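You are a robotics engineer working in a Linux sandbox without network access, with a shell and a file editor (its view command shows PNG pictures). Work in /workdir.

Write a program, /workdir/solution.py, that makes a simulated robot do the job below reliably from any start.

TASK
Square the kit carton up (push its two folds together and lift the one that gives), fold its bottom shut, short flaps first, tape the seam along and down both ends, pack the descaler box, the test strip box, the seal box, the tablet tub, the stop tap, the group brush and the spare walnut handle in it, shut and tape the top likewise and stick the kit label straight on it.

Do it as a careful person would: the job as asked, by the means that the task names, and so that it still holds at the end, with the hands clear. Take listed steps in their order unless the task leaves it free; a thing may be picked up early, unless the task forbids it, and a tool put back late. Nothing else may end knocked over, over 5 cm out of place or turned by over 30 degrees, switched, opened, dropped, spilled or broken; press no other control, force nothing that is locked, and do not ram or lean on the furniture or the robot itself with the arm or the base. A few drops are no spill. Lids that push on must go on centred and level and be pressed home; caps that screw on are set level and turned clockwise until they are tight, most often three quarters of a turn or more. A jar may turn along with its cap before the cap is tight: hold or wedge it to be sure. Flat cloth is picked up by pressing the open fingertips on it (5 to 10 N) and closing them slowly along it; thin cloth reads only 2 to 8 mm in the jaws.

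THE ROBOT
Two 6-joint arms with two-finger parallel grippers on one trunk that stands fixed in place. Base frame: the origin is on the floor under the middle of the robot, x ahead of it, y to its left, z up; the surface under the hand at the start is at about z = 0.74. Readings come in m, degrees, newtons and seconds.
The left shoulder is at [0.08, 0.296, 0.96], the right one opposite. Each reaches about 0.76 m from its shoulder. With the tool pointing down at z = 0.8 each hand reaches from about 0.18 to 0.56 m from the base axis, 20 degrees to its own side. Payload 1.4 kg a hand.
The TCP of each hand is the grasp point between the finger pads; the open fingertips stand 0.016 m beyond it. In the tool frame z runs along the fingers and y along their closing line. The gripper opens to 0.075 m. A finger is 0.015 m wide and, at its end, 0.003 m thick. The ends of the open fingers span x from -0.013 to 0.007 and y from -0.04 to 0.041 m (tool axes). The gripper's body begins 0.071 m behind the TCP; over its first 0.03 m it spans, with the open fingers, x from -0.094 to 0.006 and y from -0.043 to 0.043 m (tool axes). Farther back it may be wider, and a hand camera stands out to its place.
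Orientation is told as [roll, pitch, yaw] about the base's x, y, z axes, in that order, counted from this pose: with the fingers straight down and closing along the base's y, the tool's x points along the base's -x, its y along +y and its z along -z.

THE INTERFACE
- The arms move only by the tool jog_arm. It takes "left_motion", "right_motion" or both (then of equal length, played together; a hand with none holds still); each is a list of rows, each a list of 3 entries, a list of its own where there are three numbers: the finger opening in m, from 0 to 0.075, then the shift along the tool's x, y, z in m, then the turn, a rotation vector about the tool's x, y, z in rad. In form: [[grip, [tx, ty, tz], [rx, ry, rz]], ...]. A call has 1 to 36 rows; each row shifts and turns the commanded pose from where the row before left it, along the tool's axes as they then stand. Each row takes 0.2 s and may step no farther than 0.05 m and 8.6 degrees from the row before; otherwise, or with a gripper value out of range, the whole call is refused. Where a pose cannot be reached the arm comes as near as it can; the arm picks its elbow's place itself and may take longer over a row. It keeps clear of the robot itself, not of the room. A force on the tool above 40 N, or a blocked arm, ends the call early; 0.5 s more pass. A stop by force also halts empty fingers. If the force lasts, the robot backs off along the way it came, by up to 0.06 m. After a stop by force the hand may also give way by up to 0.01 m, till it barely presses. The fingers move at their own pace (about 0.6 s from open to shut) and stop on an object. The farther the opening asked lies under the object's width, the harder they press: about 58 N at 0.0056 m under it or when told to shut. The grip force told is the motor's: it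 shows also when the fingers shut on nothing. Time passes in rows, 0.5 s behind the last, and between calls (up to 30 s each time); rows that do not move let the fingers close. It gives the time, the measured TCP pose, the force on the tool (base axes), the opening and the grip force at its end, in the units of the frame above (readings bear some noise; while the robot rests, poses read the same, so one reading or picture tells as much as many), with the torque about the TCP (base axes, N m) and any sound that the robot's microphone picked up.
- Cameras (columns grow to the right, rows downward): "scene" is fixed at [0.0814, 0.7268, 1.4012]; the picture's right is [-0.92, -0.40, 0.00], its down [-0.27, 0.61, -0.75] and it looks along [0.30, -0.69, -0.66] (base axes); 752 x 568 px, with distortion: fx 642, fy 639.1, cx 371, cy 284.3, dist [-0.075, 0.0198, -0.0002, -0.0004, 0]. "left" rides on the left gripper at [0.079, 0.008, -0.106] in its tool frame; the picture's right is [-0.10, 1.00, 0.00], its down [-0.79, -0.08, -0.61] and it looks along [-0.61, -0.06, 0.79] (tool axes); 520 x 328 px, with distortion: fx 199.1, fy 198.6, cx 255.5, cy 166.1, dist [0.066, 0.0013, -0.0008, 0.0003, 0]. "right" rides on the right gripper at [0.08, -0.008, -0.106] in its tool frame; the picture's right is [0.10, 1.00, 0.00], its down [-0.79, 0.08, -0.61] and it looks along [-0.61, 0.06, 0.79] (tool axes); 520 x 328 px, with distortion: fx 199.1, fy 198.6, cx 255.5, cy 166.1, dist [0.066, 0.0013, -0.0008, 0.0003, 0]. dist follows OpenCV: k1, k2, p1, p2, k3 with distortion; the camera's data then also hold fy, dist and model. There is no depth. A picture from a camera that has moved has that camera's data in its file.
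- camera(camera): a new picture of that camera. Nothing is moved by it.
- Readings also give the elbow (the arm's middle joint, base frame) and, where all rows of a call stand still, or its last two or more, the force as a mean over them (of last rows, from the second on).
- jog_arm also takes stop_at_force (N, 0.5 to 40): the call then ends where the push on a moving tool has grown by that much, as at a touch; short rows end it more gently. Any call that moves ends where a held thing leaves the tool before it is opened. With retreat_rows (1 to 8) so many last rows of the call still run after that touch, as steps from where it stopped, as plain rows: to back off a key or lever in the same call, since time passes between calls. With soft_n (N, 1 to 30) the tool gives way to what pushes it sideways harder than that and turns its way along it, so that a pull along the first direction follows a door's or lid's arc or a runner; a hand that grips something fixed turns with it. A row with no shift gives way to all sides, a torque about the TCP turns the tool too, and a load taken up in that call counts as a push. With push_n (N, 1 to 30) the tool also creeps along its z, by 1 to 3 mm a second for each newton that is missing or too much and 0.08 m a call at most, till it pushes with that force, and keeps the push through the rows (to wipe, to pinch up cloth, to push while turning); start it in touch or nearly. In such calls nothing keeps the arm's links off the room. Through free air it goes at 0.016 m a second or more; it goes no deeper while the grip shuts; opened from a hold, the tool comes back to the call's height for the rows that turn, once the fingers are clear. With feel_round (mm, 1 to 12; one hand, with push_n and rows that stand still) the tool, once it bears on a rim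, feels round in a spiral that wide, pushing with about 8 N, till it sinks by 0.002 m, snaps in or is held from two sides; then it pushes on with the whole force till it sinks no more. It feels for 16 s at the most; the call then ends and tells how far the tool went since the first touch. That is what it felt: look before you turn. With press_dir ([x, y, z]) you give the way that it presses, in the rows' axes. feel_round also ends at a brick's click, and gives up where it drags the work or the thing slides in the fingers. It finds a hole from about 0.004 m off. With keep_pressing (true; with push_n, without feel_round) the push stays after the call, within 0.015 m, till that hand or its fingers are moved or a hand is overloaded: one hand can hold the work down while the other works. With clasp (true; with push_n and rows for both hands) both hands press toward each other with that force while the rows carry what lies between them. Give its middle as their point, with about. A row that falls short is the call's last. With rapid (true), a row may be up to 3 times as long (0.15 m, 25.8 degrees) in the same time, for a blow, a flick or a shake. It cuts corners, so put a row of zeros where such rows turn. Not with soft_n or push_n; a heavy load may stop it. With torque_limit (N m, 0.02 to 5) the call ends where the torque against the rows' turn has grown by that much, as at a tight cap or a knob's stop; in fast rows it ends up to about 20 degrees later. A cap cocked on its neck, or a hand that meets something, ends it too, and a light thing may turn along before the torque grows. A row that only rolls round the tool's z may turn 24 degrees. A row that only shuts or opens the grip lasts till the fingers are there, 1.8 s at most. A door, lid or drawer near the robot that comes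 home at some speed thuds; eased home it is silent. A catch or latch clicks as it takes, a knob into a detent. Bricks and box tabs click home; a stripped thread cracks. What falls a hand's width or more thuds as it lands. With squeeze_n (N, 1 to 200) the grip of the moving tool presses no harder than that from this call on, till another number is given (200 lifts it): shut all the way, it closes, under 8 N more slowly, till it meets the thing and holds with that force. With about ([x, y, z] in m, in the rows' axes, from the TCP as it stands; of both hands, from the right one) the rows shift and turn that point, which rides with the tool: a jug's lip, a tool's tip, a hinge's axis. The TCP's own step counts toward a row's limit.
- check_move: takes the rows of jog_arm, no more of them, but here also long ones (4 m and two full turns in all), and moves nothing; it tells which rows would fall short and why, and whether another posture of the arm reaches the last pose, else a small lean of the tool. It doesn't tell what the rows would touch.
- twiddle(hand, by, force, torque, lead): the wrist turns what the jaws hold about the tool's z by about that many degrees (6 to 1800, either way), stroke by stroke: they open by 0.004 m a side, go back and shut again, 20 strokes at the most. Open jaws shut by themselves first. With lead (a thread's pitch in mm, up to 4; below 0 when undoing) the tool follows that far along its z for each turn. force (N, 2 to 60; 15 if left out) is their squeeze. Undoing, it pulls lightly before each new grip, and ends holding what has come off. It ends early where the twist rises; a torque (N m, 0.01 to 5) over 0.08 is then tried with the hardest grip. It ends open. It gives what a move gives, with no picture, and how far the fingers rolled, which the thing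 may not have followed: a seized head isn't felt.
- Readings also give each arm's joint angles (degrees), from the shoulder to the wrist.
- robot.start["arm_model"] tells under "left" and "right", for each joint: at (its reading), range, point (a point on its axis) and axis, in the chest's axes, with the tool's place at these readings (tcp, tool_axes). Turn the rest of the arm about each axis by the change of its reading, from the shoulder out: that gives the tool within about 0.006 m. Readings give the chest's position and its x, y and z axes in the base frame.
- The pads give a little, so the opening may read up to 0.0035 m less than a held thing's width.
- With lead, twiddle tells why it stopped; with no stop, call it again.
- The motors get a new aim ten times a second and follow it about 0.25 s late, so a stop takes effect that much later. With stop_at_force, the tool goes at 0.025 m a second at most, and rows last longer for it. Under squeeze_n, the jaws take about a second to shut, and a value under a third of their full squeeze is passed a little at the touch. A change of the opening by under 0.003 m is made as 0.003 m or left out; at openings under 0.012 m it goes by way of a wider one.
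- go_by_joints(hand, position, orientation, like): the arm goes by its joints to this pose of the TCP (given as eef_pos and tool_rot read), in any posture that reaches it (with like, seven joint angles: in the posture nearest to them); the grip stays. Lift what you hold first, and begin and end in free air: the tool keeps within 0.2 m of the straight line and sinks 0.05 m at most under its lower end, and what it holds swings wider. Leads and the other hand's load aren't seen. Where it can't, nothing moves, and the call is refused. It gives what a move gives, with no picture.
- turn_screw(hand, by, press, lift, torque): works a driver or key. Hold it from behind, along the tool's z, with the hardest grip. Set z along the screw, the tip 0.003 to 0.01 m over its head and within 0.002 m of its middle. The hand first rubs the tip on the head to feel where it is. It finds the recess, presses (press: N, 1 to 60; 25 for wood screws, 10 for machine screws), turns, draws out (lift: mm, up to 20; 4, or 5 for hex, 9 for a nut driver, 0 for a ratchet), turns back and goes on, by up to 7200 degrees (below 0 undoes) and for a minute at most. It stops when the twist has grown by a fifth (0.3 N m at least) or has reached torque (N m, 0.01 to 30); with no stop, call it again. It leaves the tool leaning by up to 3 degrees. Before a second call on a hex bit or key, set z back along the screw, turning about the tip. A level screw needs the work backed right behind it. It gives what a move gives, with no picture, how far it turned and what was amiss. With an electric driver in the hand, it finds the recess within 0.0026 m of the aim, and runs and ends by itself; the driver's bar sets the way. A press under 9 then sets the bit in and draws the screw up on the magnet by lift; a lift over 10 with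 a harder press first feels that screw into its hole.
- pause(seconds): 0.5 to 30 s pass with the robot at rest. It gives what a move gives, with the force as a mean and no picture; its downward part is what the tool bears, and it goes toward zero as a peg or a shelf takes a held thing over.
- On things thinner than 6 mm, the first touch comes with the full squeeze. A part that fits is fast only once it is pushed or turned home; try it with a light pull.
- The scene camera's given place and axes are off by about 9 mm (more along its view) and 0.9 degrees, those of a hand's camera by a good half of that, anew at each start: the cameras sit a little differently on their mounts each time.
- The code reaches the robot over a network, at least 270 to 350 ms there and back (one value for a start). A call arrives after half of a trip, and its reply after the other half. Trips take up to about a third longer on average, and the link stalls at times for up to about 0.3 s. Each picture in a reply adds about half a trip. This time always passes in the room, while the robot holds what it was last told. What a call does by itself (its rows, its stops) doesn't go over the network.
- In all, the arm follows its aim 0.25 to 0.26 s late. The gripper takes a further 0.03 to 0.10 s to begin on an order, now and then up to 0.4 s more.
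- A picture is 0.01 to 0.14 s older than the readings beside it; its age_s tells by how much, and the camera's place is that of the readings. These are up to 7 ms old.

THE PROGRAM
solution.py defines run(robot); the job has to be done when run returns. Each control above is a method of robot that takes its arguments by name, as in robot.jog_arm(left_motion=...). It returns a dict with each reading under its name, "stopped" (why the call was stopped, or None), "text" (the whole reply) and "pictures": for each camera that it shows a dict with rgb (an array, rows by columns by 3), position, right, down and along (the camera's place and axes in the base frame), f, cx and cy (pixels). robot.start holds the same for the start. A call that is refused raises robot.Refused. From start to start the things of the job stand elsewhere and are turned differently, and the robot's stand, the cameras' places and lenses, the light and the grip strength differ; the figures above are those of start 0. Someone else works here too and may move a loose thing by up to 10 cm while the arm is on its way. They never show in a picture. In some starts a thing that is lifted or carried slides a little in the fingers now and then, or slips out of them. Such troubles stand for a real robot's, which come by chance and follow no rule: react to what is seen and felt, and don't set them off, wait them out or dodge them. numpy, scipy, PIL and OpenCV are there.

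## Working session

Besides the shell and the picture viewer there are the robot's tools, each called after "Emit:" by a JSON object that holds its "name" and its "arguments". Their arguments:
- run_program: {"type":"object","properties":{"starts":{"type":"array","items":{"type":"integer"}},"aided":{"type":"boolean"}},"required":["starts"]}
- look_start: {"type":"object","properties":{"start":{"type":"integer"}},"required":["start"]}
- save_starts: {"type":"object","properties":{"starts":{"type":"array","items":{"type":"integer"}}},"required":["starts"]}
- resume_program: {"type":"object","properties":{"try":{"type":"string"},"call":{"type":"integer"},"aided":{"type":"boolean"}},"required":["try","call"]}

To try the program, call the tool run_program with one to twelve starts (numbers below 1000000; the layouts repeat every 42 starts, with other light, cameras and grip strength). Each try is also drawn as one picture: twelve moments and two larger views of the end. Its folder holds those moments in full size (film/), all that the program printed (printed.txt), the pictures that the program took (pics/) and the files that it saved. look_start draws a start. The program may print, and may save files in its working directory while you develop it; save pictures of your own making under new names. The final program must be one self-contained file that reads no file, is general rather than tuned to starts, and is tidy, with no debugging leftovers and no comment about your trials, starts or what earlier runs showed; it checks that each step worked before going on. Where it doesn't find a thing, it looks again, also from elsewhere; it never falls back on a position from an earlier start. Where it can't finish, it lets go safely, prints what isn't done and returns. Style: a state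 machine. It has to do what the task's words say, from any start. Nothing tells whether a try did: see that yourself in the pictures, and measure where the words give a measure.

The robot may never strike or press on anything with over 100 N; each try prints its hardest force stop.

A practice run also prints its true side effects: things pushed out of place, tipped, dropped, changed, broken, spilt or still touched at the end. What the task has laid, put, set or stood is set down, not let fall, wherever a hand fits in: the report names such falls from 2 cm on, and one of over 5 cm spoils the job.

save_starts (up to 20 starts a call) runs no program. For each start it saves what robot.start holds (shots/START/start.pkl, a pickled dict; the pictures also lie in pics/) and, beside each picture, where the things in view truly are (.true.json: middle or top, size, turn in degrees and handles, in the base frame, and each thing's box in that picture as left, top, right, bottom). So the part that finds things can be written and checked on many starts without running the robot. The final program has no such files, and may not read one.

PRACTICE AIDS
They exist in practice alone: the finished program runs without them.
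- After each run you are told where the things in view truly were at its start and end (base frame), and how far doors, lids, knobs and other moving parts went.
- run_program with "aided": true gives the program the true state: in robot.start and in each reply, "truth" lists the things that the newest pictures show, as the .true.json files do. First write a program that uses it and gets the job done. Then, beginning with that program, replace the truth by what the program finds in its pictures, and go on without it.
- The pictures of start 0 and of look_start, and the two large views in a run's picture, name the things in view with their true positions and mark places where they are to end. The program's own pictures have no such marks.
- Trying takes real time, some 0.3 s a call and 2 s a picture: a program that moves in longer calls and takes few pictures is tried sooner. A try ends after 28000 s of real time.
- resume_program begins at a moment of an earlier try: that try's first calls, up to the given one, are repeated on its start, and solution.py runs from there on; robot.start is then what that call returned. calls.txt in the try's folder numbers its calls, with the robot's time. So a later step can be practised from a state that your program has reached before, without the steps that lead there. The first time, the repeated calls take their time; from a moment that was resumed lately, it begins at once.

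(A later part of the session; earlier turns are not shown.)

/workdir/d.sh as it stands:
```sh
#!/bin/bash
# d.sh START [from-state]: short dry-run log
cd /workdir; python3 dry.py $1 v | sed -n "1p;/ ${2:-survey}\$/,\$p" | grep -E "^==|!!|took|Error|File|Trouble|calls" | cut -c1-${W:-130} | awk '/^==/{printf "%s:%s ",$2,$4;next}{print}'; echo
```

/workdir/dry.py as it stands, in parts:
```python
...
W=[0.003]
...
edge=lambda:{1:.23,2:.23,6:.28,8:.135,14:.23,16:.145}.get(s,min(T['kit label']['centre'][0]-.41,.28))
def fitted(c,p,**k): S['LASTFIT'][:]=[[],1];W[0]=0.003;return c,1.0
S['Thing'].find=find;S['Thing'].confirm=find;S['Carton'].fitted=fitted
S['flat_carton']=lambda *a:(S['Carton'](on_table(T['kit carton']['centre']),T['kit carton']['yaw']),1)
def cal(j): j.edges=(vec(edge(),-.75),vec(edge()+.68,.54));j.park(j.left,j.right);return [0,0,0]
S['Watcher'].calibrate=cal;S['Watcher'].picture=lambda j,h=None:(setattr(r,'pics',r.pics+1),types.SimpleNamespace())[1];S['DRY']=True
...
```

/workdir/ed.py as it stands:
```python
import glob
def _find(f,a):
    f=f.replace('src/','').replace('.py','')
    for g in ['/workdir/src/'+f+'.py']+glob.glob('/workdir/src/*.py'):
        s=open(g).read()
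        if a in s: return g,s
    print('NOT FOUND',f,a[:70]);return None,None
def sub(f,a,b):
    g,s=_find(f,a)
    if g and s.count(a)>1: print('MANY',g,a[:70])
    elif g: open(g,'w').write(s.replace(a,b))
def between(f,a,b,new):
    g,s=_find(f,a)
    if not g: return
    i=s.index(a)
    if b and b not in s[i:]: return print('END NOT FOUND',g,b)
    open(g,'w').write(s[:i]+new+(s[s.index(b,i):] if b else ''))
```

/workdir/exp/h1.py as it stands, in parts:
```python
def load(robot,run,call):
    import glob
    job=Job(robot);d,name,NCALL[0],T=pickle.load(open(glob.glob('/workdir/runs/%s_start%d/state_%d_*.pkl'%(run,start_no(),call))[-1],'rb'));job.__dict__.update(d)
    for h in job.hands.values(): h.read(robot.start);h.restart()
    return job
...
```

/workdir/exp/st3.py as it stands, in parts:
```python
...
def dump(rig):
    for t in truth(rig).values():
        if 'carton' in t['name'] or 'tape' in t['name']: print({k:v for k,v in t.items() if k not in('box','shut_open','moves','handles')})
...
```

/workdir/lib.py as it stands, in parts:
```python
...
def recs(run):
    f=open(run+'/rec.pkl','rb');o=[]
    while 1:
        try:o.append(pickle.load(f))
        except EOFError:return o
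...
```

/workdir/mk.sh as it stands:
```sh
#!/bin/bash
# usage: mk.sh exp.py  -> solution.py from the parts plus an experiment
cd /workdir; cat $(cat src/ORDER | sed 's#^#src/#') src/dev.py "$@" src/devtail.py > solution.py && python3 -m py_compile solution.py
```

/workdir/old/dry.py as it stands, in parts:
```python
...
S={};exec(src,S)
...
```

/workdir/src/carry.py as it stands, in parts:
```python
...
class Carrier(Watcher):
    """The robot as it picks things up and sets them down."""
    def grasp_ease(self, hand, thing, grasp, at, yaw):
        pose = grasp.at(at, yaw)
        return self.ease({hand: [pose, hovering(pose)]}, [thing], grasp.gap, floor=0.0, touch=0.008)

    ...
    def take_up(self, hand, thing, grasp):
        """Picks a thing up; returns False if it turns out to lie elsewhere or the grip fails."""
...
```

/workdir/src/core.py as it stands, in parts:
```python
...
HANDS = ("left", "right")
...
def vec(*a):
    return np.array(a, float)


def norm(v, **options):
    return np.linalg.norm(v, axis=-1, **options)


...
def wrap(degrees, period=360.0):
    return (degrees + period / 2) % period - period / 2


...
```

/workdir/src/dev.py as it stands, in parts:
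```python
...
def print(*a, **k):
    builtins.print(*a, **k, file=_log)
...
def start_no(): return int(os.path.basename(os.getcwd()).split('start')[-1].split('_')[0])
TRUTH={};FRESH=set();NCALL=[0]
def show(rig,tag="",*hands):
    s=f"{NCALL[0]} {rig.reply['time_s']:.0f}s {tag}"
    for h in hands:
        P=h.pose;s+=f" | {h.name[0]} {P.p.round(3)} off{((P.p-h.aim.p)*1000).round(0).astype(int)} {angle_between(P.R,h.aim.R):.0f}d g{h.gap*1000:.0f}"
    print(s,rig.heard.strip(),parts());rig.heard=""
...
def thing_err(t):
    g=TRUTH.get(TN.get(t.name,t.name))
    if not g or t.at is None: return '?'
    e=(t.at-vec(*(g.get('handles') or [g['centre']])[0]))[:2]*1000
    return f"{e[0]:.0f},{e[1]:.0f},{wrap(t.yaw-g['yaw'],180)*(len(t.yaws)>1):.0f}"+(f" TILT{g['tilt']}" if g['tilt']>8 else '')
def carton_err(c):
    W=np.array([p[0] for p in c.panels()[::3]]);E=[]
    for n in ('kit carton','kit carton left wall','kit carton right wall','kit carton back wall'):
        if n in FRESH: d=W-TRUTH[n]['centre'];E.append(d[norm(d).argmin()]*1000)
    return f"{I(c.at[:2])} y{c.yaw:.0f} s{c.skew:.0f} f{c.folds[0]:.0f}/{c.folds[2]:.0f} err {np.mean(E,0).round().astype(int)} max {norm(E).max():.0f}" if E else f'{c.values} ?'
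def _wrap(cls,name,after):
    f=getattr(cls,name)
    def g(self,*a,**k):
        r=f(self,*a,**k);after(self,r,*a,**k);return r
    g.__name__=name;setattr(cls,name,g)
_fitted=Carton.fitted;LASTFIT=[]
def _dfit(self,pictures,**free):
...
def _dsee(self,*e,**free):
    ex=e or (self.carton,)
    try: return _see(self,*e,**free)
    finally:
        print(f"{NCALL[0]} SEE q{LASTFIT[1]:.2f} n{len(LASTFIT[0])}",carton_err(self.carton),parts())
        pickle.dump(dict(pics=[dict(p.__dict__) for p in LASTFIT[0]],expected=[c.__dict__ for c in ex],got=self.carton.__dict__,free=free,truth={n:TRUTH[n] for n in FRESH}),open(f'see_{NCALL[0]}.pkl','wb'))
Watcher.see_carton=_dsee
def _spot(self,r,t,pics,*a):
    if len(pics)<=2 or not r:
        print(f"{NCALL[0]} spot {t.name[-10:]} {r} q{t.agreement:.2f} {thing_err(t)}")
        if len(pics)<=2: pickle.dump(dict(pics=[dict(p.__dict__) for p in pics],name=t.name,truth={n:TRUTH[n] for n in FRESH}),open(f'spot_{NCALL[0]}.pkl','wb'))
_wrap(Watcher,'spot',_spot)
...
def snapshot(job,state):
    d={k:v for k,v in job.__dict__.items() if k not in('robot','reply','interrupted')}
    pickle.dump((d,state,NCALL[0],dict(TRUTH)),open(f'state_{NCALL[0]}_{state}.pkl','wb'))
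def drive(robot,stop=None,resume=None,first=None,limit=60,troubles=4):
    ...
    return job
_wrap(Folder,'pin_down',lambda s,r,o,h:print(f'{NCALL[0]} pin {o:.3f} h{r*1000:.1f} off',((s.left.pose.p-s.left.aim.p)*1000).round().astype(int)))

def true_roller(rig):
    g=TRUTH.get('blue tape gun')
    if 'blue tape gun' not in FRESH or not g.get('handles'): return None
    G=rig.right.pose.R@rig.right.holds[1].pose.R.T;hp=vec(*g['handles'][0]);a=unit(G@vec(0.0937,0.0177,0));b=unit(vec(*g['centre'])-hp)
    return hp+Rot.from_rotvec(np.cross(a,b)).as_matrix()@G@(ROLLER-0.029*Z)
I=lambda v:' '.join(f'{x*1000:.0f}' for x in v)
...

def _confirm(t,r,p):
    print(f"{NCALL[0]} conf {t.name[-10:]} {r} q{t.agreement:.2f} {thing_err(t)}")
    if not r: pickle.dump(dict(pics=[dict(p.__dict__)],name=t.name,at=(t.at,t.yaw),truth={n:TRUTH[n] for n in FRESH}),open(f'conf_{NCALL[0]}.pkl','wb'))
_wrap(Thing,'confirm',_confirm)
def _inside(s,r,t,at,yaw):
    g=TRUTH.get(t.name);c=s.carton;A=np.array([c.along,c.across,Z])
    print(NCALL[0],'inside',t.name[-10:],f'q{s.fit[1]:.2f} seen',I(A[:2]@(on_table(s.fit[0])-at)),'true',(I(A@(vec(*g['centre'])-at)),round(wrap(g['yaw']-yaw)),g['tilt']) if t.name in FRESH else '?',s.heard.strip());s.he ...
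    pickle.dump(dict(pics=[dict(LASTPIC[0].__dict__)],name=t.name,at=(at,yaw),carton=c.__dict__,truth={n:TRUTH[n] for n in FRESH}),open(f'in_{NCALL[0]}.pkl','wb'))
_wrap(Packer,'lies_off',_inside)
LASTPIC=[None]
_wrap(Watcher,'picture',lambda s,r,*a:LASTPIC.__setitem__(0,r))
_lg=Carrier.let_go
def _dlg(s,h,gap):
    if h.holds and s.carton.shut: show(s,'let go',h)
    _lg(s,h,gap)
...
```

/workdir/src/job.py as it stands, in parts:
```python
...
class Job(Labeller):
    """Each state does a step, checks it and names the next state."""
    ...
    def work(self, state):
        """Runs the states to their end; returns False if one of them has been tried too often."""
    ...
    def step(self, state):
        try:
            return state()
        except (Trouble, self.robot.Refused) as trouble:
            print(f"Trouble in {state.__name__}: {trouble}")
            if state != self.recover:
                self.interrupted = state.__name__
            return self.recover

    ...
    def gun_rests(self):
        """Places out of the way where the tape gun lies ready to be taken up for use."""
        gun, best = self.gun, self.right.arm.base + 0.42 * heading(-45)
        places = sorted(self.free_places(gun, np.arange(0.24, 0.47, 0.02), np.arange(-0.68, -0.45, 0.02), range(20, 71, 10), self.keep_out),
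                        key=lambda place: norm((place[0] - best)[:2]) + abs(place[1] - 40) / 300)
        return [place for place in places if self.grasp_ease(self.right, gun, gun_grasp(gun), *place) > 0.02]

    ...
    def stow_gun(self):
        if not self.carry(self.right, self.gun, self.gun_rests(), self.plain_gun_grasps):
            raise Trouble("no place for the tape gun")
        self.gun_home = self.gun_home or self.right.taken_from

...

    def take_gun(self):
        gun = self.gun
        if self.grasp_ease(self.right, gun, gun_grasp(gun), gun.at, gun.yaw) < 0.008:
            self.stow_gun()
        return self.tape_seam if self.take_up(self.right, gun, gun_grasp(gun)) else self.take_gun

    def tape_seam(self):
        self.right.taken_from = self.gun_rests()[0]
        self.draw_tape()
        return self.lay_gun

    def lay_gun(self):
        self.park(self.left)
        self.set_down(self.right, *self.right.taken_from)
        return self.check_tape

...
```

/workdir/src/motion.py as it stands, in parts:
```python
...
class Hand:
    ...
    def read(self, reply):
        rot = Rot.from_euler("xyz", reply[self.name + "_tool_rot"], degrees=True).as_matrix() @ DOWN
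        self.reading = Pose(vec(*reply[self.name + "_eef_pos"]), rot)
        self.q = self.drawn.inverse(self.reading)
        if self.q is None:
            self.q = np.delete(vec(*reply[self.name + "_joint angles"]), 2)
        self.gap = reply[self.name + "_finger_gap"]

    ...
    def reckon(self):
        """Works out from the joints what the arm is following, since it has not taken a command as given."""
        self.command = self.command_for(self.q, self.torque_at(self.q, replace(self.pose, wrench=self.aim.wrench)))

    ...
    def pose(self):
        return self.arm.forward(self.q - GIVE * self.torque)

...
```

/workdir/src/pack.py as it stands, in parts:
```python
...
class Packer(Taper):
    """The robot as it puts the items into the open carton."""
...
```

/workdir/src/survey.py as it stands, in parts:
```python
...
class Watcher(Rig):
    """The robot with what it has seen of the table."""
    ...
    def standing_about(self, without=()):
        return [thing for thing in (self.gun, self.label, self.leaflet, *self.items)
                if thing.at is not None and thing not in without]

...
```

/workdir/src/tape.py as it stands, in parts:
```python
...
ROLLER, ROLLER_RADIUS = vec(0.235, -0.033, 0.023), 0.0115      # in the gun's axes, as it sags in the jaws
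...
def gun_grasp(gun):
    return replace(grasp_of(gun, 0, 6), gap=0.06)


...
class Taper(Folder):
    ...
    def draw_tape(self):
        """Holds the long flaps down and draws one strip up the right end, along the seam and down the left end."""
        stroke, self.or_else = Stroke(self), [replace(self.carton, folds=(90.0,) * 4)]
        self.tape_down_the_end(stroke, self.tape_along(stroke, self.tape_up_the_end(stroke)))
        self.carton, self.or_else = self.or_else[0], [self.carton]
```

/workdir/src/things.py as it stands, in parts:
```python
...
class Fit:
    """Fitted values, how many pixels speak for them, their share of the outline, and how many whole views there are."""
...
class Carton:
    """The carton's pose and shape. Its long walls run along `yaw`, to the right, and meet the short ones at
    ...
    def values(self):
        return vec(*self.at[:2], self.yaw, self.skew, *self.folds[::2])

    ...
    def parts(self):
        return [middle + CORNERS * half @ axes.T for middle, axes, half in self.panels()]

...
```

```bash
cd /workdir && python3 - <<'E'
from ed import *
between('job','''    def take_gun(self):''','''    def lay_gun(''','''    def take_gun(self):
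        gun, rests = self.gun, self.gun_rests()
        if self.grasp_ease(self.right, gun, gun_grasp(gun), gun.at, gun.yaw) < 0.008:
            self.stow_gun()
        if not self.take_up(self.right, gun, gun_grasp(gun)):
            return self.take_gun
        self.right.taken_from = rests[0] if rests else self.right.taken_from
        return self.tape_seam

    def tape_seam(self):
        self.draw_tape()
        return self.lay_gun

''')
sub('job','except (Trouble, self.robot.Refused) as trouble:','except Exception as trouble:')
between('dev','''_fitted=Carton.fitted''','''_wrap(Carrier,'take_up\'''','''_fitted=Carton.fitted;LASTFIT=[[],0]
def _dfit(self,pictures):
    r=_fitted(self,pictures);LASTFIT[0]=pictures;r[0].__dict__['q']=r[1].agreement;return r
Carton.fitted=_dfit
_see=Watcher.see_carton
def _dsee(self):
    ex=[self.carton,*self.or_else];D=lambda c:{k:v for k,v in c.__dict__.items() if k!='q'}
    try: return _see(self)
    finally:
        print(f"{NCALL[0]} SEE q{self.carton.__dict__.get('q',0):.2f} n{len(LASTFIT[0])}",carton_err(self.carton),parts())
        pickle.dump(dict(pics=[dict(p.__dict__) for p in LASTFIT[0]],expected=[D(c) for c in ex],got=D(self.carton),truth={n:TRUTH[n] for n in FRESH}),open(f'see_{NCALL[0]}.pkl','wb'))
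Watcher.see_carton=_dsee
FITS=[Fit(0)]
_wrap(Thing,'fit',lambda s,r,*a:FITS.append(r))
def lastq():
    f=max(FITS,key=lambda f:f.agreement*min(f.views,1));FITS[:]=[Fit(0)];return f'q{f.agreement:.2f} v{f.views:.1f}'
def _spot(self,r,t,pics,*a):
    q=lastq()
    if len(pics)<=10 or not r:
        print(f"{NCALL[0]} spot {t.name[-10:]} {r} {q} {thing_err(t)}")
        if len(pics)<=10: pickle.dump(dict(pics=[dict(p.__dict__) for p in pics],name=t.name,truth={n:TRUTH[n] for n in FRESH}),open(f'spot_{NCALL[0]}.pkl','wb'))
_wrap(Watcher,'spot',_spot)
''')
between('dev','''def drive(''','''_wrap(Folder,'pin_down\'''','''def drive(robot,stop=None,resume=None,first=None,limit=150,troubles=7):
    job=Job(robot);state=job.survey
    if resume:
        if isinstance(resume,dict): resume=resume[start_no()]
        import glob
        d,name,NCALL[0],T=pickle.load(open(sorted(glob.glob('/workdir/runs/%s_start%d/state_%d_*.pkl'%(resume[0],start_no(),resume[1])),key=os.path.getmtime)[-1],'rb'));TRUTH.update(T)
        for new,old in zip([job.gun,job.label,job.leaflet]+job.items,[d['gun'],d['label'],d['leaflet']]+d['items']):
            old.__dict__.update({k:v for k,v in new.__dict__.items() if k not in('at','yaw')})
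        d.pop('troubles',0);d.pop('fit',0);d.pop('tape_votes',0)
        if 'or_else' not in d: d.pop('to_do')
        job.__dict__.update(d);state=getattr(job,first or (resume[2] if len(resume)>2 else name))
        for h in job.hands.values(): h.__dict__.setdefault('unsure',False)
    count=[0,0]
    def step(state):
        print(f"== {NCALL[0]} {job.reply['time_s']:.0f}s {state.__name__}");snapshot(job,state.__name__)
        count[0]+=1;count[1]+=state.__name__=='recover'
        if state.__name__==stop or count[0]>limit or count[1]>troubles: return None
        def traced():
            try: return state()
            except (Trouble,robot.Refused): raise
            except Exception: print(traceback.format_exc()[-700:]);raise
        traced.__name__=state.__name__
        was=job.interrupted;nxt=Job.step(job,traced)
        if state==job.recover: job.interrupted=was
        if state.__name__=='survey' and job.bench: print('edges',job.edges,'bench',job.bench.values[:3],carton_err(job.carton),[thing_err(t) for t in job.standing_about()])
        return nxt
    job.step=step
    if not job.work(state): print('GIVE UP');job.work(job.give_up)
    print('to do',job.to_do)
    return job
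''')
sub('dev',"if k not in('robot','reply','interrupted')","if k not in('robot','reply','step')")
sub('dev',"G@(ROLLER-0.029*Z)","G@(ROLLER*[1,1,0])")
between('dev','def _confirm(t,r,p):','''_lg=Carrier.let_go''','''def _confirm(t,r,p):
    print(f"{NCALL[0]} conf {t.name[-10:]} {r} {lastq()} {thing_err(t)}")
    if not r: pickle.dump(dict(pics=[dict(q.__dict__) for q in p],name=t.name,at=(t.at,t.yaw),truth={n:TRUTH[n] for n in FRESH}),open(f'conf_{NCALL[0]}.pkl','wb'))
_wrap(Thing,'confirm',_confirm)
_li=Packer.lower_in
def _dli(s,way):
    t,g=s.left.holds;_li(s,way);c=s.carton;A=np.array([c.along,c.across,Z]);T=TRUTH.get(t.name)
    print(NCALL[0],'inside',t.name[-10:],(I(A@(vec(*T['centre'])-c.at)),round(wrap(T['yaw']-c.yaw,180)),T['tilt']) if t.name in FRESH else '?',s.heard.strip());s.heard=''
Packer.lower_in=_dli
''')
between('dev','''    if h.holds and s.carton.shut: show''','','''    if h.holds and norm(h.pose.p-h.aim.p)>0.006: show(s,'let go',h)
    _lg(s,h,gap)
Carrier.let_go=_dlg
def _label(s,tag):
    g=TRUTH.get('kit label');c=s.carton
    if g: print(NCALL[0],tag,I(np.array([c.along,c.across,Z])@(vec(*g['centre'])-c.top)),g['yaw'],g['foot_top_z'],parts()[:12])
for _n in 'peel_label lay_label wipe_label'.split(): _wrap(Labeller,_n,lambda s,r,*a,_n=_n:_label(s,_n))
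_wrap(Labeller,'label_on_top',lambda s,r,p:print(NCALL[0],'label seen',r and (I(np.array([s.carton.along,s.carton.across])@(r[0]-s.carton.top)),round(r[1],1))))
VOTES=[];_ts=tape_shows
def tape_shows(pictures,*a):
    r=_ts(pictures,*a);VOTES.append(r);LASTFIT[0]=pictures;return r
def _th(s,r,p):
    print(NCALL[0],'tape',r,[''.join('.T'[int(v)] for v in V) for V in VOTES[-3:]],parts());P=LASTFIT[0]
    pickle.dump(dict(pics=[dict(p.__dict__) for p in P],expected=[],got=s.carton.__dict__,truth={n:TRUTH[n] for n in FRESH}),open(f'tape_{NCALL[0]}.pkl','wb'))
    cv2.imwrite(f'end_{NCALL[0]}.png',np.hstack([p.rgb[::-1,::-1,::-1] for p in P[-2:]]))
if 'DRY' not in globals(): _wrap(Taper,'tape_holds',_th)
''')
E
cat > exp/g5.py <<'E'
def run(robot):
    drive(robot)
E
cat > dry_more.py <<'E'
S['STIFFNESS']*=1e4
S['Folder'].break_open=lambda j:True
S['Taper'].tape_holds=lambda j,p:True
S['Labeller'].label_on_top=lambda j,p:(S['label_place'](j.carton),0)
E
python3 - <<'E'
s=open('/workdir/dry.py').read()
s=s.replace("def fitted(c,p,**k): S['LASTFIT'][:]=[[],1];W[0]=0.003;return c,1.0","def fitted(c,p,**k): S['LASTFIT'][:]=[[],1];W[0]=0.003;return c,S['Fit'](0,1,1,1)")
s=s.replace("T['kit carton']['yaw']),1)\n","T['kit carton']['yaw']),S['Fit'](0,1,1,1))\n")
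open('/workdir/dry.py','w').write(s)
E
./mk.sh exp/g5.py && (W=150 ./d.sh 8 & W=150 ./d.sh 3 ; wait) 2>&1 | cut -c1-1500
```

```text
3 28 calls 43 rows 0 pics
0:survey   File "<string>", line 2605, in traced
  File "<string>", line 2214, in survey
  File "<string>", line 1224, in seek
  File "<string>", line 2553, in g
  File "<string>", line 2575, in _spot
AttributeError: 'int' object has no attribute '__dict__'. Did you mean: '__dir__'?
Trouble in survey: 'int' object has no attribute '__dict__'
2:recover 4:survey   File "<string>", line 2605, in traced
  File "<string>", line 2214, in survey
  File "<string>", line 1224, in seek
  File "<string>", line 2553, in g
  File "<string>", line 2575, in _spot
AttributeError: 'int' object has no attribute '__dict__'. Did you mean: '__dir__'?
Trouble in survey: 'int' object has no attribute '__dict__'
6:recover 8:survey   File "<string>", line 2605, in traced
  File "<string>", line 2214, in survey
  File "<string>", line 1224, in seek
  File "<string>", line 2553, in g
  File "<string>", line 2575, in _spot
AttributeError: 'int' object has no attribute '__dict__'. Did you mean: '__dir__'?
Trouble in survey: 'int' object has no attribute '__dict__'
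10:recover 12:survey   File "<string>", line 2605, in traced
  File "<string>", line 2214, in survey
  File "<string>", line 1224, in seek
  File "<string>", line 2553, in g
  File "<string>", line 2575, in _spot
AttributeError: 'int' object has no attribute '__dict__'. Did you mean: '__dir__'?
Trouble in survey: 'int' object has no attribute '__dict__'
14:recover 16:survey   File "<string>", line 2605, in traced
  File "<string>", line 2214, in survey
  File "<string>", line 1224, in seek
  File "<string>", line 2553, in g
  File "<string>", line 2575, in _spot
AttributeError: 'int' object has no attribute '__dict__'. Did you mean: '__dir__'?
Trouble in survey: 'int' object has no attribute '__dict__'
18:recover 20:survey   File "<string>", line 2605, in traced
  File "<string>", line 2214, in survey
  File "<string>", line 1224, in seek
  File "<string>", line 2553, in g
  File "<string>", line 2575, in _spot
AttributeError: 'int' object has no attribute '__dict__'. Did you mean: '__dir__'?
Trouble in survey: 'int' object has no attribute '__dict__'
22:recover 24:give_up 26:return_gun 26:withdraw 
8 28 calls 44 rows 0 pics
0:survey   File "<string>", line 2605, in traced
  File "<string>", line 2214, in survey
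  File "<string>", line 1224, in seek
  File "<string>", line 2553, in g
  File "<string>", line 2575, in _spot
AttributeError: 'int' object has no attribute '__dict__'. Did you mean: '__dir__'?
Trouble in survey: 'int' object has no attribute '__dict__'
2:recover 4:survey   File "<string>", line 2605, in traced
  File "<string>", line 2214, in survey
  File "<string>", line 1224, in seek
  File "<string>", line 2553, in g
  File "<string>", line 2575, in _spot
AttributeError: 'int' object has no attribute '__dict__'. Did you mean: '__dir__'?
Trouble in survey: 'int' object has no attribute '__dict__'
6:recover 8:survey   File "<string>", line 2605, in traced
  File "<string>", line 2214, in survey
  File "<string>", line 1224, in seek
  File "<string>", line 2553, in g
  File "<string>", line 2575, in _spot
AttributeError: 'int' object has no attribute '__dict__'. Did you mean: '__dir__'?
Trouble in survey: 'int' object has no attribute '__dict__'
10:recover 12:survey   File "<string>", line 2605, in traced
  File "<string>", line 2214, in survey
  File "<string>", line 1224, in seek
  File "<string>", line 2553, in g
  File "<string>", line 2575, in _spot
AttributeError: 'int' object has no attribute '__dict__'. Did you mean: '__dir__'?
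Trouble in survey: 'int' object has no attribute '__dict__'
14:recover 16:survey   File "<string>", line 2605, in traced
  File "<string>", line 2214, in survey
  File "<string>", line 1224, in seek
  File "<string>", line 2553, in g
  File "<string>", line 2575, in _spot
AttributeError: 'int' object has no attribute '__dict__'. Did you mean: '__dir__'?
Trouble in survey: 'int' object has no attribute '__dict__'
18:recover 20:survey   File "<string>", line 2605, in traced
  File "<string>", line 2214, in survey
  File "<string>", line 1224, in seek
  File "<string>", line 2553, in g
  File "<string>", line 2575, in _spot
AttributeError: 'int' object has no attribute '__dict__'. Did you mean: '__dir__'?
Trouble in survey: 'int' object has no attribute '__dict__'
22:recover 24:give_up 26:return_gun 26:withdraw 
```

```bash
cd /workdir && cat > tmp/jump.py <<'E'
exec(open('/workdir/lib.py').read())
for run in sorted(glob.glob('runs/'+sys.argv[1])):
    last={};out=[]
    for r in recs(run):
        tips=[r['state'][h][0] for h in HANDS]
        for t in r.get('truth',[]):
            c=vec(*t['centre']);n=t['name']
            if 'flap' in n or 'wall' in n: continue
            if n in last:
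                c0,n0,tips0=last[n]
                if 0.015<norm(c-c0)<0.13 and abs(c[2]-c0[2])<0.002 and r['n']-n0<6 and min(norm(p-c0) for p in tips+tips0)>0.075 and (n!='kit carton' or min(p[2] for p in tips+tips0)>0.80 and c[2]<0.76): out.append(f"{n[-8:]}@{r['n']}:{norm(c-c0)*1000:.0f}")
            last[n]=c,r['n'],tips
    print(run[5:],' '.join(out[:8]))
E
python3 tmp/jump.py '08[13]_start*'
```

```text
Traceback (most recent call last):
  File "/workdir/tmp/jump.py", line 7, in <module>
    c=vec(*t['centre']);n=t['name']
           ~^^^^^^^^^^
KeyError: 'centre'
```

```bash
cd /workdir && sed -i 's/return \[0,0,0\]/return [types.SimpleNamespace()]*33/' dry.py && sed -i "s/c=vec(\*t\['centre'\]);n=t\['name'\]/n=t['name'];c=vec(*t.get('centre',(0,0,0)))/" tmp/jump.py && (W=150 ./d.sh 8 | head -20 & W=150 ./d.sh 3 | head -20; wait) 2>&1 | cut -c1-1300; python3 tmp/jump.py '08[13]_start*'
```

```text
8 747 calls 3583 rows 106 pics
0:survey 2:clear 12 took True r z[-0.1  0.  -1. ] tw0 gap22
27 took True l z[ 0.  0. -1.] tw0 gap34
42 took True l z[ 0.  0. -1.] tw0 gap48
57 took True l z[ 0.  0. -1.] tw0 gap50
72 took True l z[ 0.  0. -1.] tw0 gap52
87 took True l z[ 0.  0. -1.] tw0 gap22
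102 took True l z[ 0.  0. -1.] tw0 gap13
117 took True l z[ 0.5 -0.  -0.9] tw-33 gap30
122:place_flat 137:place_flat 140:loosen 143:square 155:place_flat 158:stand_up 165:place_flat 168:fold_short_flaps !! reach 181 right 6 7 -50.0 [ 0.418 -0.069  1.06 ] None
!! reach 182 right 0 4 -50.0 [ 0.418 -0.069  1.046] None
186:crease_short_flaps 204:bend_long_flaps 234:press_long_flaps 257:take_gun 268 took True r z[ 0.1  0.  -1. ] tw0 gap22
268:tape_seam !! reach 340 left 3 4 -50.0 [0.483 0.092 0.992] None
341:lay_gun 350:check_tape 353:turn_over 363:turn_over 373:turn_over 383:turn_over 383:pack 394 took True l z[-0.1  0.  -1. ] tw0 gap48
407:pack 417 took True l z[ 0.  0. -1.] tw0 gap34
427:pack 437 took True l z[-0.1  0.  -1. ] tw0 gap30
447:pack 457 took True l z[-0.  0. -1.] tw0 gap13
470:pack 480 took True l z[-0.  0. -1.] tw0 gap50
490:pack 500 took True l z[ 0.  0. -1.] tw0 gap52
510:pack 520 took True l z[ 0.  0. -1.] tw0 gap22
3 744 calls 3676 rows 106 pics
0:survey 2:clear 12 took True r z[ 0.3 -0.  -1. ] tw0 gap22
27 took True l z[ 0.  0. -1.] tw0 gap52
42 took True l z[ 0.  0. -1.] tw39 gap22
57 took True l z[ 0.3  0.  -1. ] tw0 gap34
72 took True l z[-0.3  0.  -1. ] tw0 gap50
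87 took True l z[ 0.  0. -1.] tw0 gap48
102 took True l z[-0.5  0.  -0.9] tw0 gap13
117 took True l z[ 0.7 -0.  -0.7] tw33 gap30
125:place_flat 139:place_flat 142:loosen 145:square 157:place_flat 160:stand_up 167:place_flat 170:fold_short_flaps !! reach 183 right 6 7 -50.0 [ 0.418 -0.069  1.06 ] None
!! reach 184 right 0 4 -50.0 [ 0.418 -0.069  1.046] None
188:crease_short_flaps 206:bend_long_flaps 236:press_long_flaps 259:take_gun 270 took True r z[ 0.1  0.  -1. ] tw0 gap22
270:tape_seam !! reach 342 left 3 4 -50.0 [0.483 0.092 0.992] None
343:lay_gun 353:check_tape 356:turn_over 366:turn_over 376:turn_over 386:turn_over 386:pack 397 took True l z[-0.1  0.  -1. ] tw0 gap48
407:pack 417 took True l z[ 0.  0. -1.] tw0 gap34
427:pack 437 took True l z[-0.  0. -1.] tw0 gap30
447:pack 457 took True l z[-0.1  0.  -1. ] tw0 gap13
467:pack 477 took True l z[ 0.  0. -1.] tw0 gap50
487:pack 497 took True l z[ 0.  0. -1.] tw0 gap52
507:pack 517 took True l z[ 0.  0. -1.] tw0 gap22
081_start0 
081_start1 stop tap@116:29 stop tap@117:71
081_start16 
081_start2 
081_start3 
081_start6 
081_start8 blet tub@163:17
081_start9 
083_start0 aler box@893:25 seal box@893:15 blet tub@893:23 up brush@893:17 t handle@893:16 aler box@894:36 seal box@894:15 blet tub@894:33
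083_start1 stop tap@118:60 aler box@827:18 blet tub@827:16 aler box@828:26 blet tub@828:23 up brush@828:18 aler box@829:28 blet tub@829:26
083_start16 up brush@117:94
083_start2 
083_start3 tape gun@505:33 aler box@906:24 blet tub@906:22 up brush@906:18 aler box@907:31 blet tub@907:26 up brush@907:21 blet tub@908:31
083_start6 seal box@149:22
083_start8 tape gun@110:130
083_start9 aler box@755:20 blet tub@755:19 up brush@755:16 aler box@756:30 blet tub@756:28 up brush@756:21 aler box@757:32 blet tub@757:28
```

```bash
cd /workdir && grep -vE "conf|took|set |SEE|spot|^!!" tmp/dry_start3/log.txt | tail -16 | cut -c1-100
```

```text
== 633 0s tape_seam
== 709 0s lay_gun
== 716 0s check_tape
== 719 0s face_carton
726 0s slide  y-80 t0 th=2 
== 729 0s face_carton
== 729 0s take_label
745 peel_label 310 164 -31 -116.0 [0.814, 0.816] y-80 t0 th=2
== 745 0s stick_label
757 lay_label 310 164 -31 -116.0 [0.814, 0.816] y-80 t0 th=2
== 757 0s rub_label
769 wipe_label 310 164 -31 -116.0 [0.814, 0.816] y-80 t0 th=2
== 772 0s return_gun
== 790 0s return_gun
== 790 0s withdraw
to do []
```

Emit:
{"name": "run_program", "arguments": {"starts": [4,5,7,8,10,11,12,13,16,44,45,48], "aided": true}}

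```text
start 4: the program ran to its end; ended at 1269 s after 746 calls; force stops 0; side effects: none; picture: runs/085_start4/film.png
truly, at the start (base frame, m): kit carton middle [0.461, -0.027, 0.742], turned -89.0 degrees; descaler box middle [0.359, 0.202, 0.757], turned -102.0 degrees; kit carton inside top [0.416, -0.028, 0.828], turned -89.0 degrees; test strip box middle [0.356, 0.389, 0.751], turned -85.0 degrees; seal box middle [0.537, 0.225, 0.753], turned -54.0 degrees; tablet tub middle [0.626, 0.319, 0.759], turned 95.0 degrees; stop tap middle [0.694, -0.059, 0.758], turned 89.0 degrees; group brush middle [0.431, 0.373, 0.755], turned -70.0 degrees; spare walnut handle middle [0.69, 0.117, 0.754], turned 168.0 degrees; kit label middle [0.681, -0.254, 0.815], turned -68.0 degrees; kit carton back bottom flap middle [0.371, -0.199, 0.752], turned to 0.0 degrees (shut 90.0, open 0.0); kit carton front bottom flap middle [0.367, -0.029, 0.742], turned to 0.0 degrees (shut 90.0, open 0.0); kit carton left bottom flap middle [0.37, 0.006, 0.749], turned to 0.0 degrees (shut 90.0, open 0.0); kit carton back wall middle [0.465, -0.197, 0.752], turned to 178.0 degrees (shut 90.0, open 0.0); kit carton left wall middle [0.46, 0.008, 0.749], turned to 2.0 degrees (shut 90.0, open 0.0); kit carton back top flap middle [0.559, -0.194, 0.752], turned to 0.0 degrees (shut 90.0, open 0.0)
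truly, at the end (base frame, m): kit carton middle [0.313, -0.034, 0.876], turned -64.0 degrees; descaler box middle [0.531, 0.467, 0.757], turned 59.0 degrees; kit carton inside top [0.392, 0.003, 0.921], turned -64.0 degrees; test strip box middle [0.333, 0.502, 0.751], turned 0.0 degrees; seal box middle [0.443, 0.501, 0.753], turned 0.0 degrees; tablet tub middle [0.626, 0.319, 0.759], turned 95.0 degrees; stop tap middle [0.516, 0.364, 0.758], turned -90.0 degrees; group brush middle [0.361, 0.442, 0.755], turned 179.0 degrees; spare walnut handle middle [0.702, 0.127, 0.754], turned 134.0 degrees; kit label middle [0.681, -0.254, 0.815], turned -68.0 degrees; kit carton left wall middle [0.34, 0.112, 0.876], turned to 89.2 degrees (shut 90.0, open 0.0); kit carton left bottom flap middle [0.358, 0.073, 0.923], turned to 90.0 degrees (shut 90.0, open 0.0); kit carton left top flap middle [0.34, 0.112, 0.787], turned to 1.2 degrees (shut 90.0, open 0.0); kit carton right wall middle [0.445, -0.107, 0.876], turned to 89.2 degrees (shut 90.0, open 0.0); kit carton right bottom flap middle [0.426, -0.068, 0.923], turned to 90.0 degrees (shut 90.0, open 0.0); blue tape gun middle [0.592, -0.443, 0.769], turned 11.0 degrees
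truly, parts that move: kit carton back bottom flap turns from 90 (shut) to 0 (open) degrees: 0 at the start, -3.8 to 90.3 on the way, 90.2 at the end; kit carton front bottom flap turns from 90 (shut) to 0 (open) degrees: 0 at the start, -0.3 to 90.3 on the way, 90.2 at the end; kit carton left bottom flap turns from 90 (shut) to 0 (open) degrees: 0 at the start, -0.7 to 153.8 on the way, 90 at the end; kit carton back wall turns from 90 (shut) to 0 (open) degrees: 178 at the start, 45 to 178 on the way, 90.8 at the end; kit carton left wall turns from 90 (shut) to 0 (open) degrees: 2 at the start, 2 to 135 on the way, 89.2 at the end; kit carton back top flap turns from 90 (shut) to 0 (open) degrees: 0 at the start, 0 to 0 on the way, 0 at the end; kit carton left top flap turns from 90 (shut) to 0 (open) degrees: 0 at the start, 0 to 2.5 on the way, 1.2 at the end; kit carton front top flap turns from 90 (shut) to 0 (open) degrees: 0 at the start, 0 to 1.2 on the way, 0.6 at the end

start 5: the program ran to its end; ended at 1963 s after 1119 calls; force stops 1, the hardest at 51 N; side effects: none; picture: runs/085_start5/film.png
truly, at the start (base frame, m): kit carton middle [0.42, -0.071, 0.742], turned -87.0 degrees; descaler box middle [0.309, 0.21, 0.757], turned 102.0 degrees; kit carton inside top [0.376, -0.073, 0.828], turned -87.0 degrees; test strip box middle [0.393, 0.375, 0.751], turned 115.0 degrees; seal box middle [0.411, 0.139, 0.753], turned 151.0 degrees; tablet tub middle [0.408, 0.255, 0.759], turned 30.0 degrees; stop tap middle [0.5, 0.14, 0.758], turned -18.0 degrees; group brush middle [0.552, 0.248, 0.755], turned -85.0 degrees; spare walnut handle middle [0.657, -0.133, 0.754], turned -44.0 degrees; kit label middle [0.605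, -0.296, 0.815], turned -90.0 degrees; kit carton front bottom flap middle [0.326, -0.075, 0.742], turned to 0.0 degrees (shut 90.0, open 0.0); kit carton left bottom flap middle [0.329, -0.04, 0.749], turned to 0.0 degrees (shut 90.0, open 0.0); kit carton back bottom flap middle [0.335, -0.245, 0.752], turned to 0.0 degrees (shut 90.0, open 0.0); kit carton left wall middle [0.418, -0.036, 0.749], turned to 2.0 degrees (shut 90.0, open 0.0); kit carton back wall middle [0.429, -0.24, 0.752], turned to 178.0 degrees (shut 90.0, open 0.0); kit carton right bottom flap middle [0.341, -0.28, 0.745], turned to -0.0 degrees (shut 90.0, open 0.0)
truly, at the end (base frame, m): kit carton middle [0.489, 0.039, 0.792], turned -47.0 degrees; kit label middle [0.504, -0.379, 0.815], turned -142.0 degrees; kit carton back top flap middle [0.397, -0.054, 0.843], turned to 90.2 degrees (shut 90.0, open 0.0); kit carton left top flap middle [0.374, 0.035, 0.839], turned to 90.0 degrees (shut 90.0, open 0.0); kit carton back wall middle [0.365, -0.084, 0.792], turned to 91.7 degrees (shut 90.0, open 0.0); kit carton left wall middle [0.343, 0.066, 0.792], turned to 88.3 degrees (shut 90.0, open 0.0); kit carton right top flap middle [0.48, -0.081, 0.839], turned to 90.0 degrees (shut 90.0, open 0.0); kit carton front top flap middle [0.457, 0.009, 0.843], turned to 90.3 degrees (shut 90.0, open 0.0); kit carton right wall middle [0.51, -0.111, 0.792], turned to 88.3 degrees (shut 90.0, open 0.0); label feeder middle [0.52, -0.399, 0.777], turned -142.0 degrees
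truly, parts that move: kit carton front bottom flap turns from 90 (shut) to 0 (open) degrees: 0 at the start, 0 to 90.3 on the way, 90.2 at the end; kit carton left bottom flap turns from 90 (shut) to 0 (open) degrees: 0 at the start, -0.5 to 155.9 on the way, 89.8 at the end; kit carton back bottom flap turns from 90 (shut) to 0 (open) degrees: 0 at the start, -2.5 to 90.3 on the way, 90 at the end; kit carton left wall turns from 90 (shut) to 0 (open) degrees: 2 at the start, 2 to 135 on the way, 88.3 at the end; kit carton back wall turns from 90 (shut) to 0 (open) degrees: 178 at the start, 45 to 178 on the way, 91.7 at the end; kit carton right bottom flap turns from 90 (shut) to 0 (open) degrees: -0 at the start, -0.1 to 154.6 on the way, 89.7 at the end; kit carton right wall turns from 90 (shut) to 0 (open) degrees: 2 at the start, 2 to 135 on the way, 88.3 at the end; kit carton right top flap turns from 90 (shut) to 0 (open) degrees: -0 at the start, -1.5 to 152.1 on the way, 90 at the end

start 7: the program ran to its end; ended at 2579 s after 1511 calls; force stops 0; side effects: none; picture: runs/085_start7/film.png
truly, at the start (base frame, m): kit carton middle [0.316, -0.034, 0.742], turned -95.0 degrees; descaler box middle [0.323, 0.146, 0.757], turned -20.0 degrees; kit carton inside top [0.271, -0.03, 0.828], turned -95.0 degrees; test strip box middle [0.308, 0.358, 0.751], turned -131.0 degrees; seal box middle [0.356, 0.247, 0.753], turned 3.0 degrees; tablet tub middle [0.491, 0.189, 0.759], turned -18.0 degrees; stop tap middle [0.505, 0.11, 0.758], turned -56.0 degrees; group brush middle [0.44, 0.384, 0.755], turned -139.0 degrees; spare walnut handle middle [0.625, 0.064, 0.754], turned 153.0 degrees; kit label middle [0.642,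 -0.277, 0.815], turned -76.0 degrees; kit carton back wall middle [0.3, -0.203, 0.752], turned to 178.0 degrees (shut 90.0, open 0.0); kit carton left wall middle [0.319, 0.001, 0.749], turned to 2.0 degrees (shut 90.0, open 0.0); kit carton front top flap middle [0.409, -0.042, 0.742], turned to 0.0 degrees (shut 90.0, open 0.0); kit carton back top flap middle [0.394, -0.211, 0.752], turned to 0.0 degrees (shut 90.0, open 0.0); kit carton front bottom flap middle [0.222, -0.025, 0.742], turned to 0.0 degrees (shut 90.0, open 0.0); kit carton left top flap middle [0.408, -0.007, 0.749], turned to 0.0 degrees (shut 90.0, open 0.0)
truly, at the end (base frame, m): kit carton middle [0.547, 0.036, 0.792], turned -45.0 degrees; kit label middle [0.642, -0.277, 0.815], turned -76.0 degrees; kit carton back top flap middle [0.458, -0.059, 0.843], turned to 90.3 degrees (shut 90.0, open 0.0); kit carton back wall middle [0.427, -0.09, 0.792], turned to 91.1 degrees (shut 90.0, open 0.0); kit carton left top flap middle [0.432, 0.029, 0.839], turned to 90.0 degrees (shut 90.0, open 0.0); kit carton left wall middle [0.401, 0.059, 0.792], turned to 88.9 degrees (shut 90.0, open 0.0); kit carton right top flap middle [0.543, -0.083, 0.839], turned to 90.0 degrees (shut 90.0, open 0.0); kit carton front top flap middle [0.517, 0.005, 0.843], turned to 90.3 degrees (shut 90.0, open 0.0); kit carton right wall middle [0.574, -0.113, 0.792], turned to 88.9 degrees (shut 90.0, open 0.0); label feeder middle [0.668, -0.271, 0.777], turned -76.0 degrees
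truly, parts that move: kit carton back wall turns from 90 (shut) to 0 (open) degrees: 178 at the start, 45 to 178 on the way, 91.1 at the end; kit carton left wall turns from 90 (shut) to 0 (open) degrees: 2 at the start, 2 to 135 on the way, 88.9 at the end; kit carton front top flap turns from 90 (shut) to 0 (open) degrees: 0 at the start, -0.9 to 90.3 on the way, 90.3 at the end; kit carton back top flap turns from 90 (shut) to 0 (open) degrees: 0 at the start, -0.6 to 90.3 on the way, 90.3 at the end; kit carton front bottom flap turns from 90 (shut) to 0 (open) degrees: 0 at the start, -0.6 to 90.3 on the way, 90.2 at the end; kit carton left top flap turns from 90 (shut) to 0 (open) degrees: 0 at the start, -0.8 to 154.6 on the way, 90 at the end; kit carton back bottom flap turns from 90 (shut) to 0 (open) degrees: 0 at the start, -2.1 to 90.3 on the way, 90.2 at the end; kit carton left bottom flap turns from 90 (shut) to 0 (open) degrees: 0 at the start, -0.5 to 152.3 on the way, 89.7 at the end

start 8: the program ran to its end; ended at 2416 s after 1406 calls; force stops 1, the hardest at 46 N; side effects: none; picture: runs/085_start8/film.png
truly, at the start (base frame, m): kit carton middle [0.315, -0.025, 0.742], turned -90.0 degrees; descaler box middle [0.42, 0.331, 0.757], turned 96.0 degrees; kit carton inside top [0.27, -0.025, 0.828], turned -90.0 degrees; test strip box middle [0.301, 0.371, 0.751], turned -146.0 degrees; seal box middle [0.517, 0.226, 0.753], turned 14.0 degrees; tablet tub middle [0.382, 0.206, 0.759], turned 27.0 degrees; stop tap middle [0.282, 0.157, 0.758], turned -71.0 degrees; group brush middle [0.527, 0.124, 0.755], turned 45.0 degrees; spare walnut handle middle [0.519, -0.081, 0.754], turned 25.0 degrees; kit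 label middle [0.545, -0.25, 0.815], turned -90.0 degrees; kit carton front bottom flap middle [0.221, -0.025, 0.742], turned to 0.0 degrees (shut 90.0, open 0.0); kit carton left bottom flap middle [0.225, 0.01, 0.749], turned to 0.0 degrees (shut 90.0, open 0.0); kit carton left wall middle [0.315, 0.01, 0.749], turned to 2.0 degrees (shut 90.0, open 0.0); kit carton back bottom flap middle [0.221, -0.195, 0.752], turned to 0.0 degrees (shut 90.0, open 0.0); kit carton back wall middle [0.315, -0.195, 0.752], turned to 178.0 degrees (shut 90.0, open 0.0); kit carton left top flap middle [0.405, 0.01, 0.749], turned to 0.0 degrees (shut 90.0, open 0.0)
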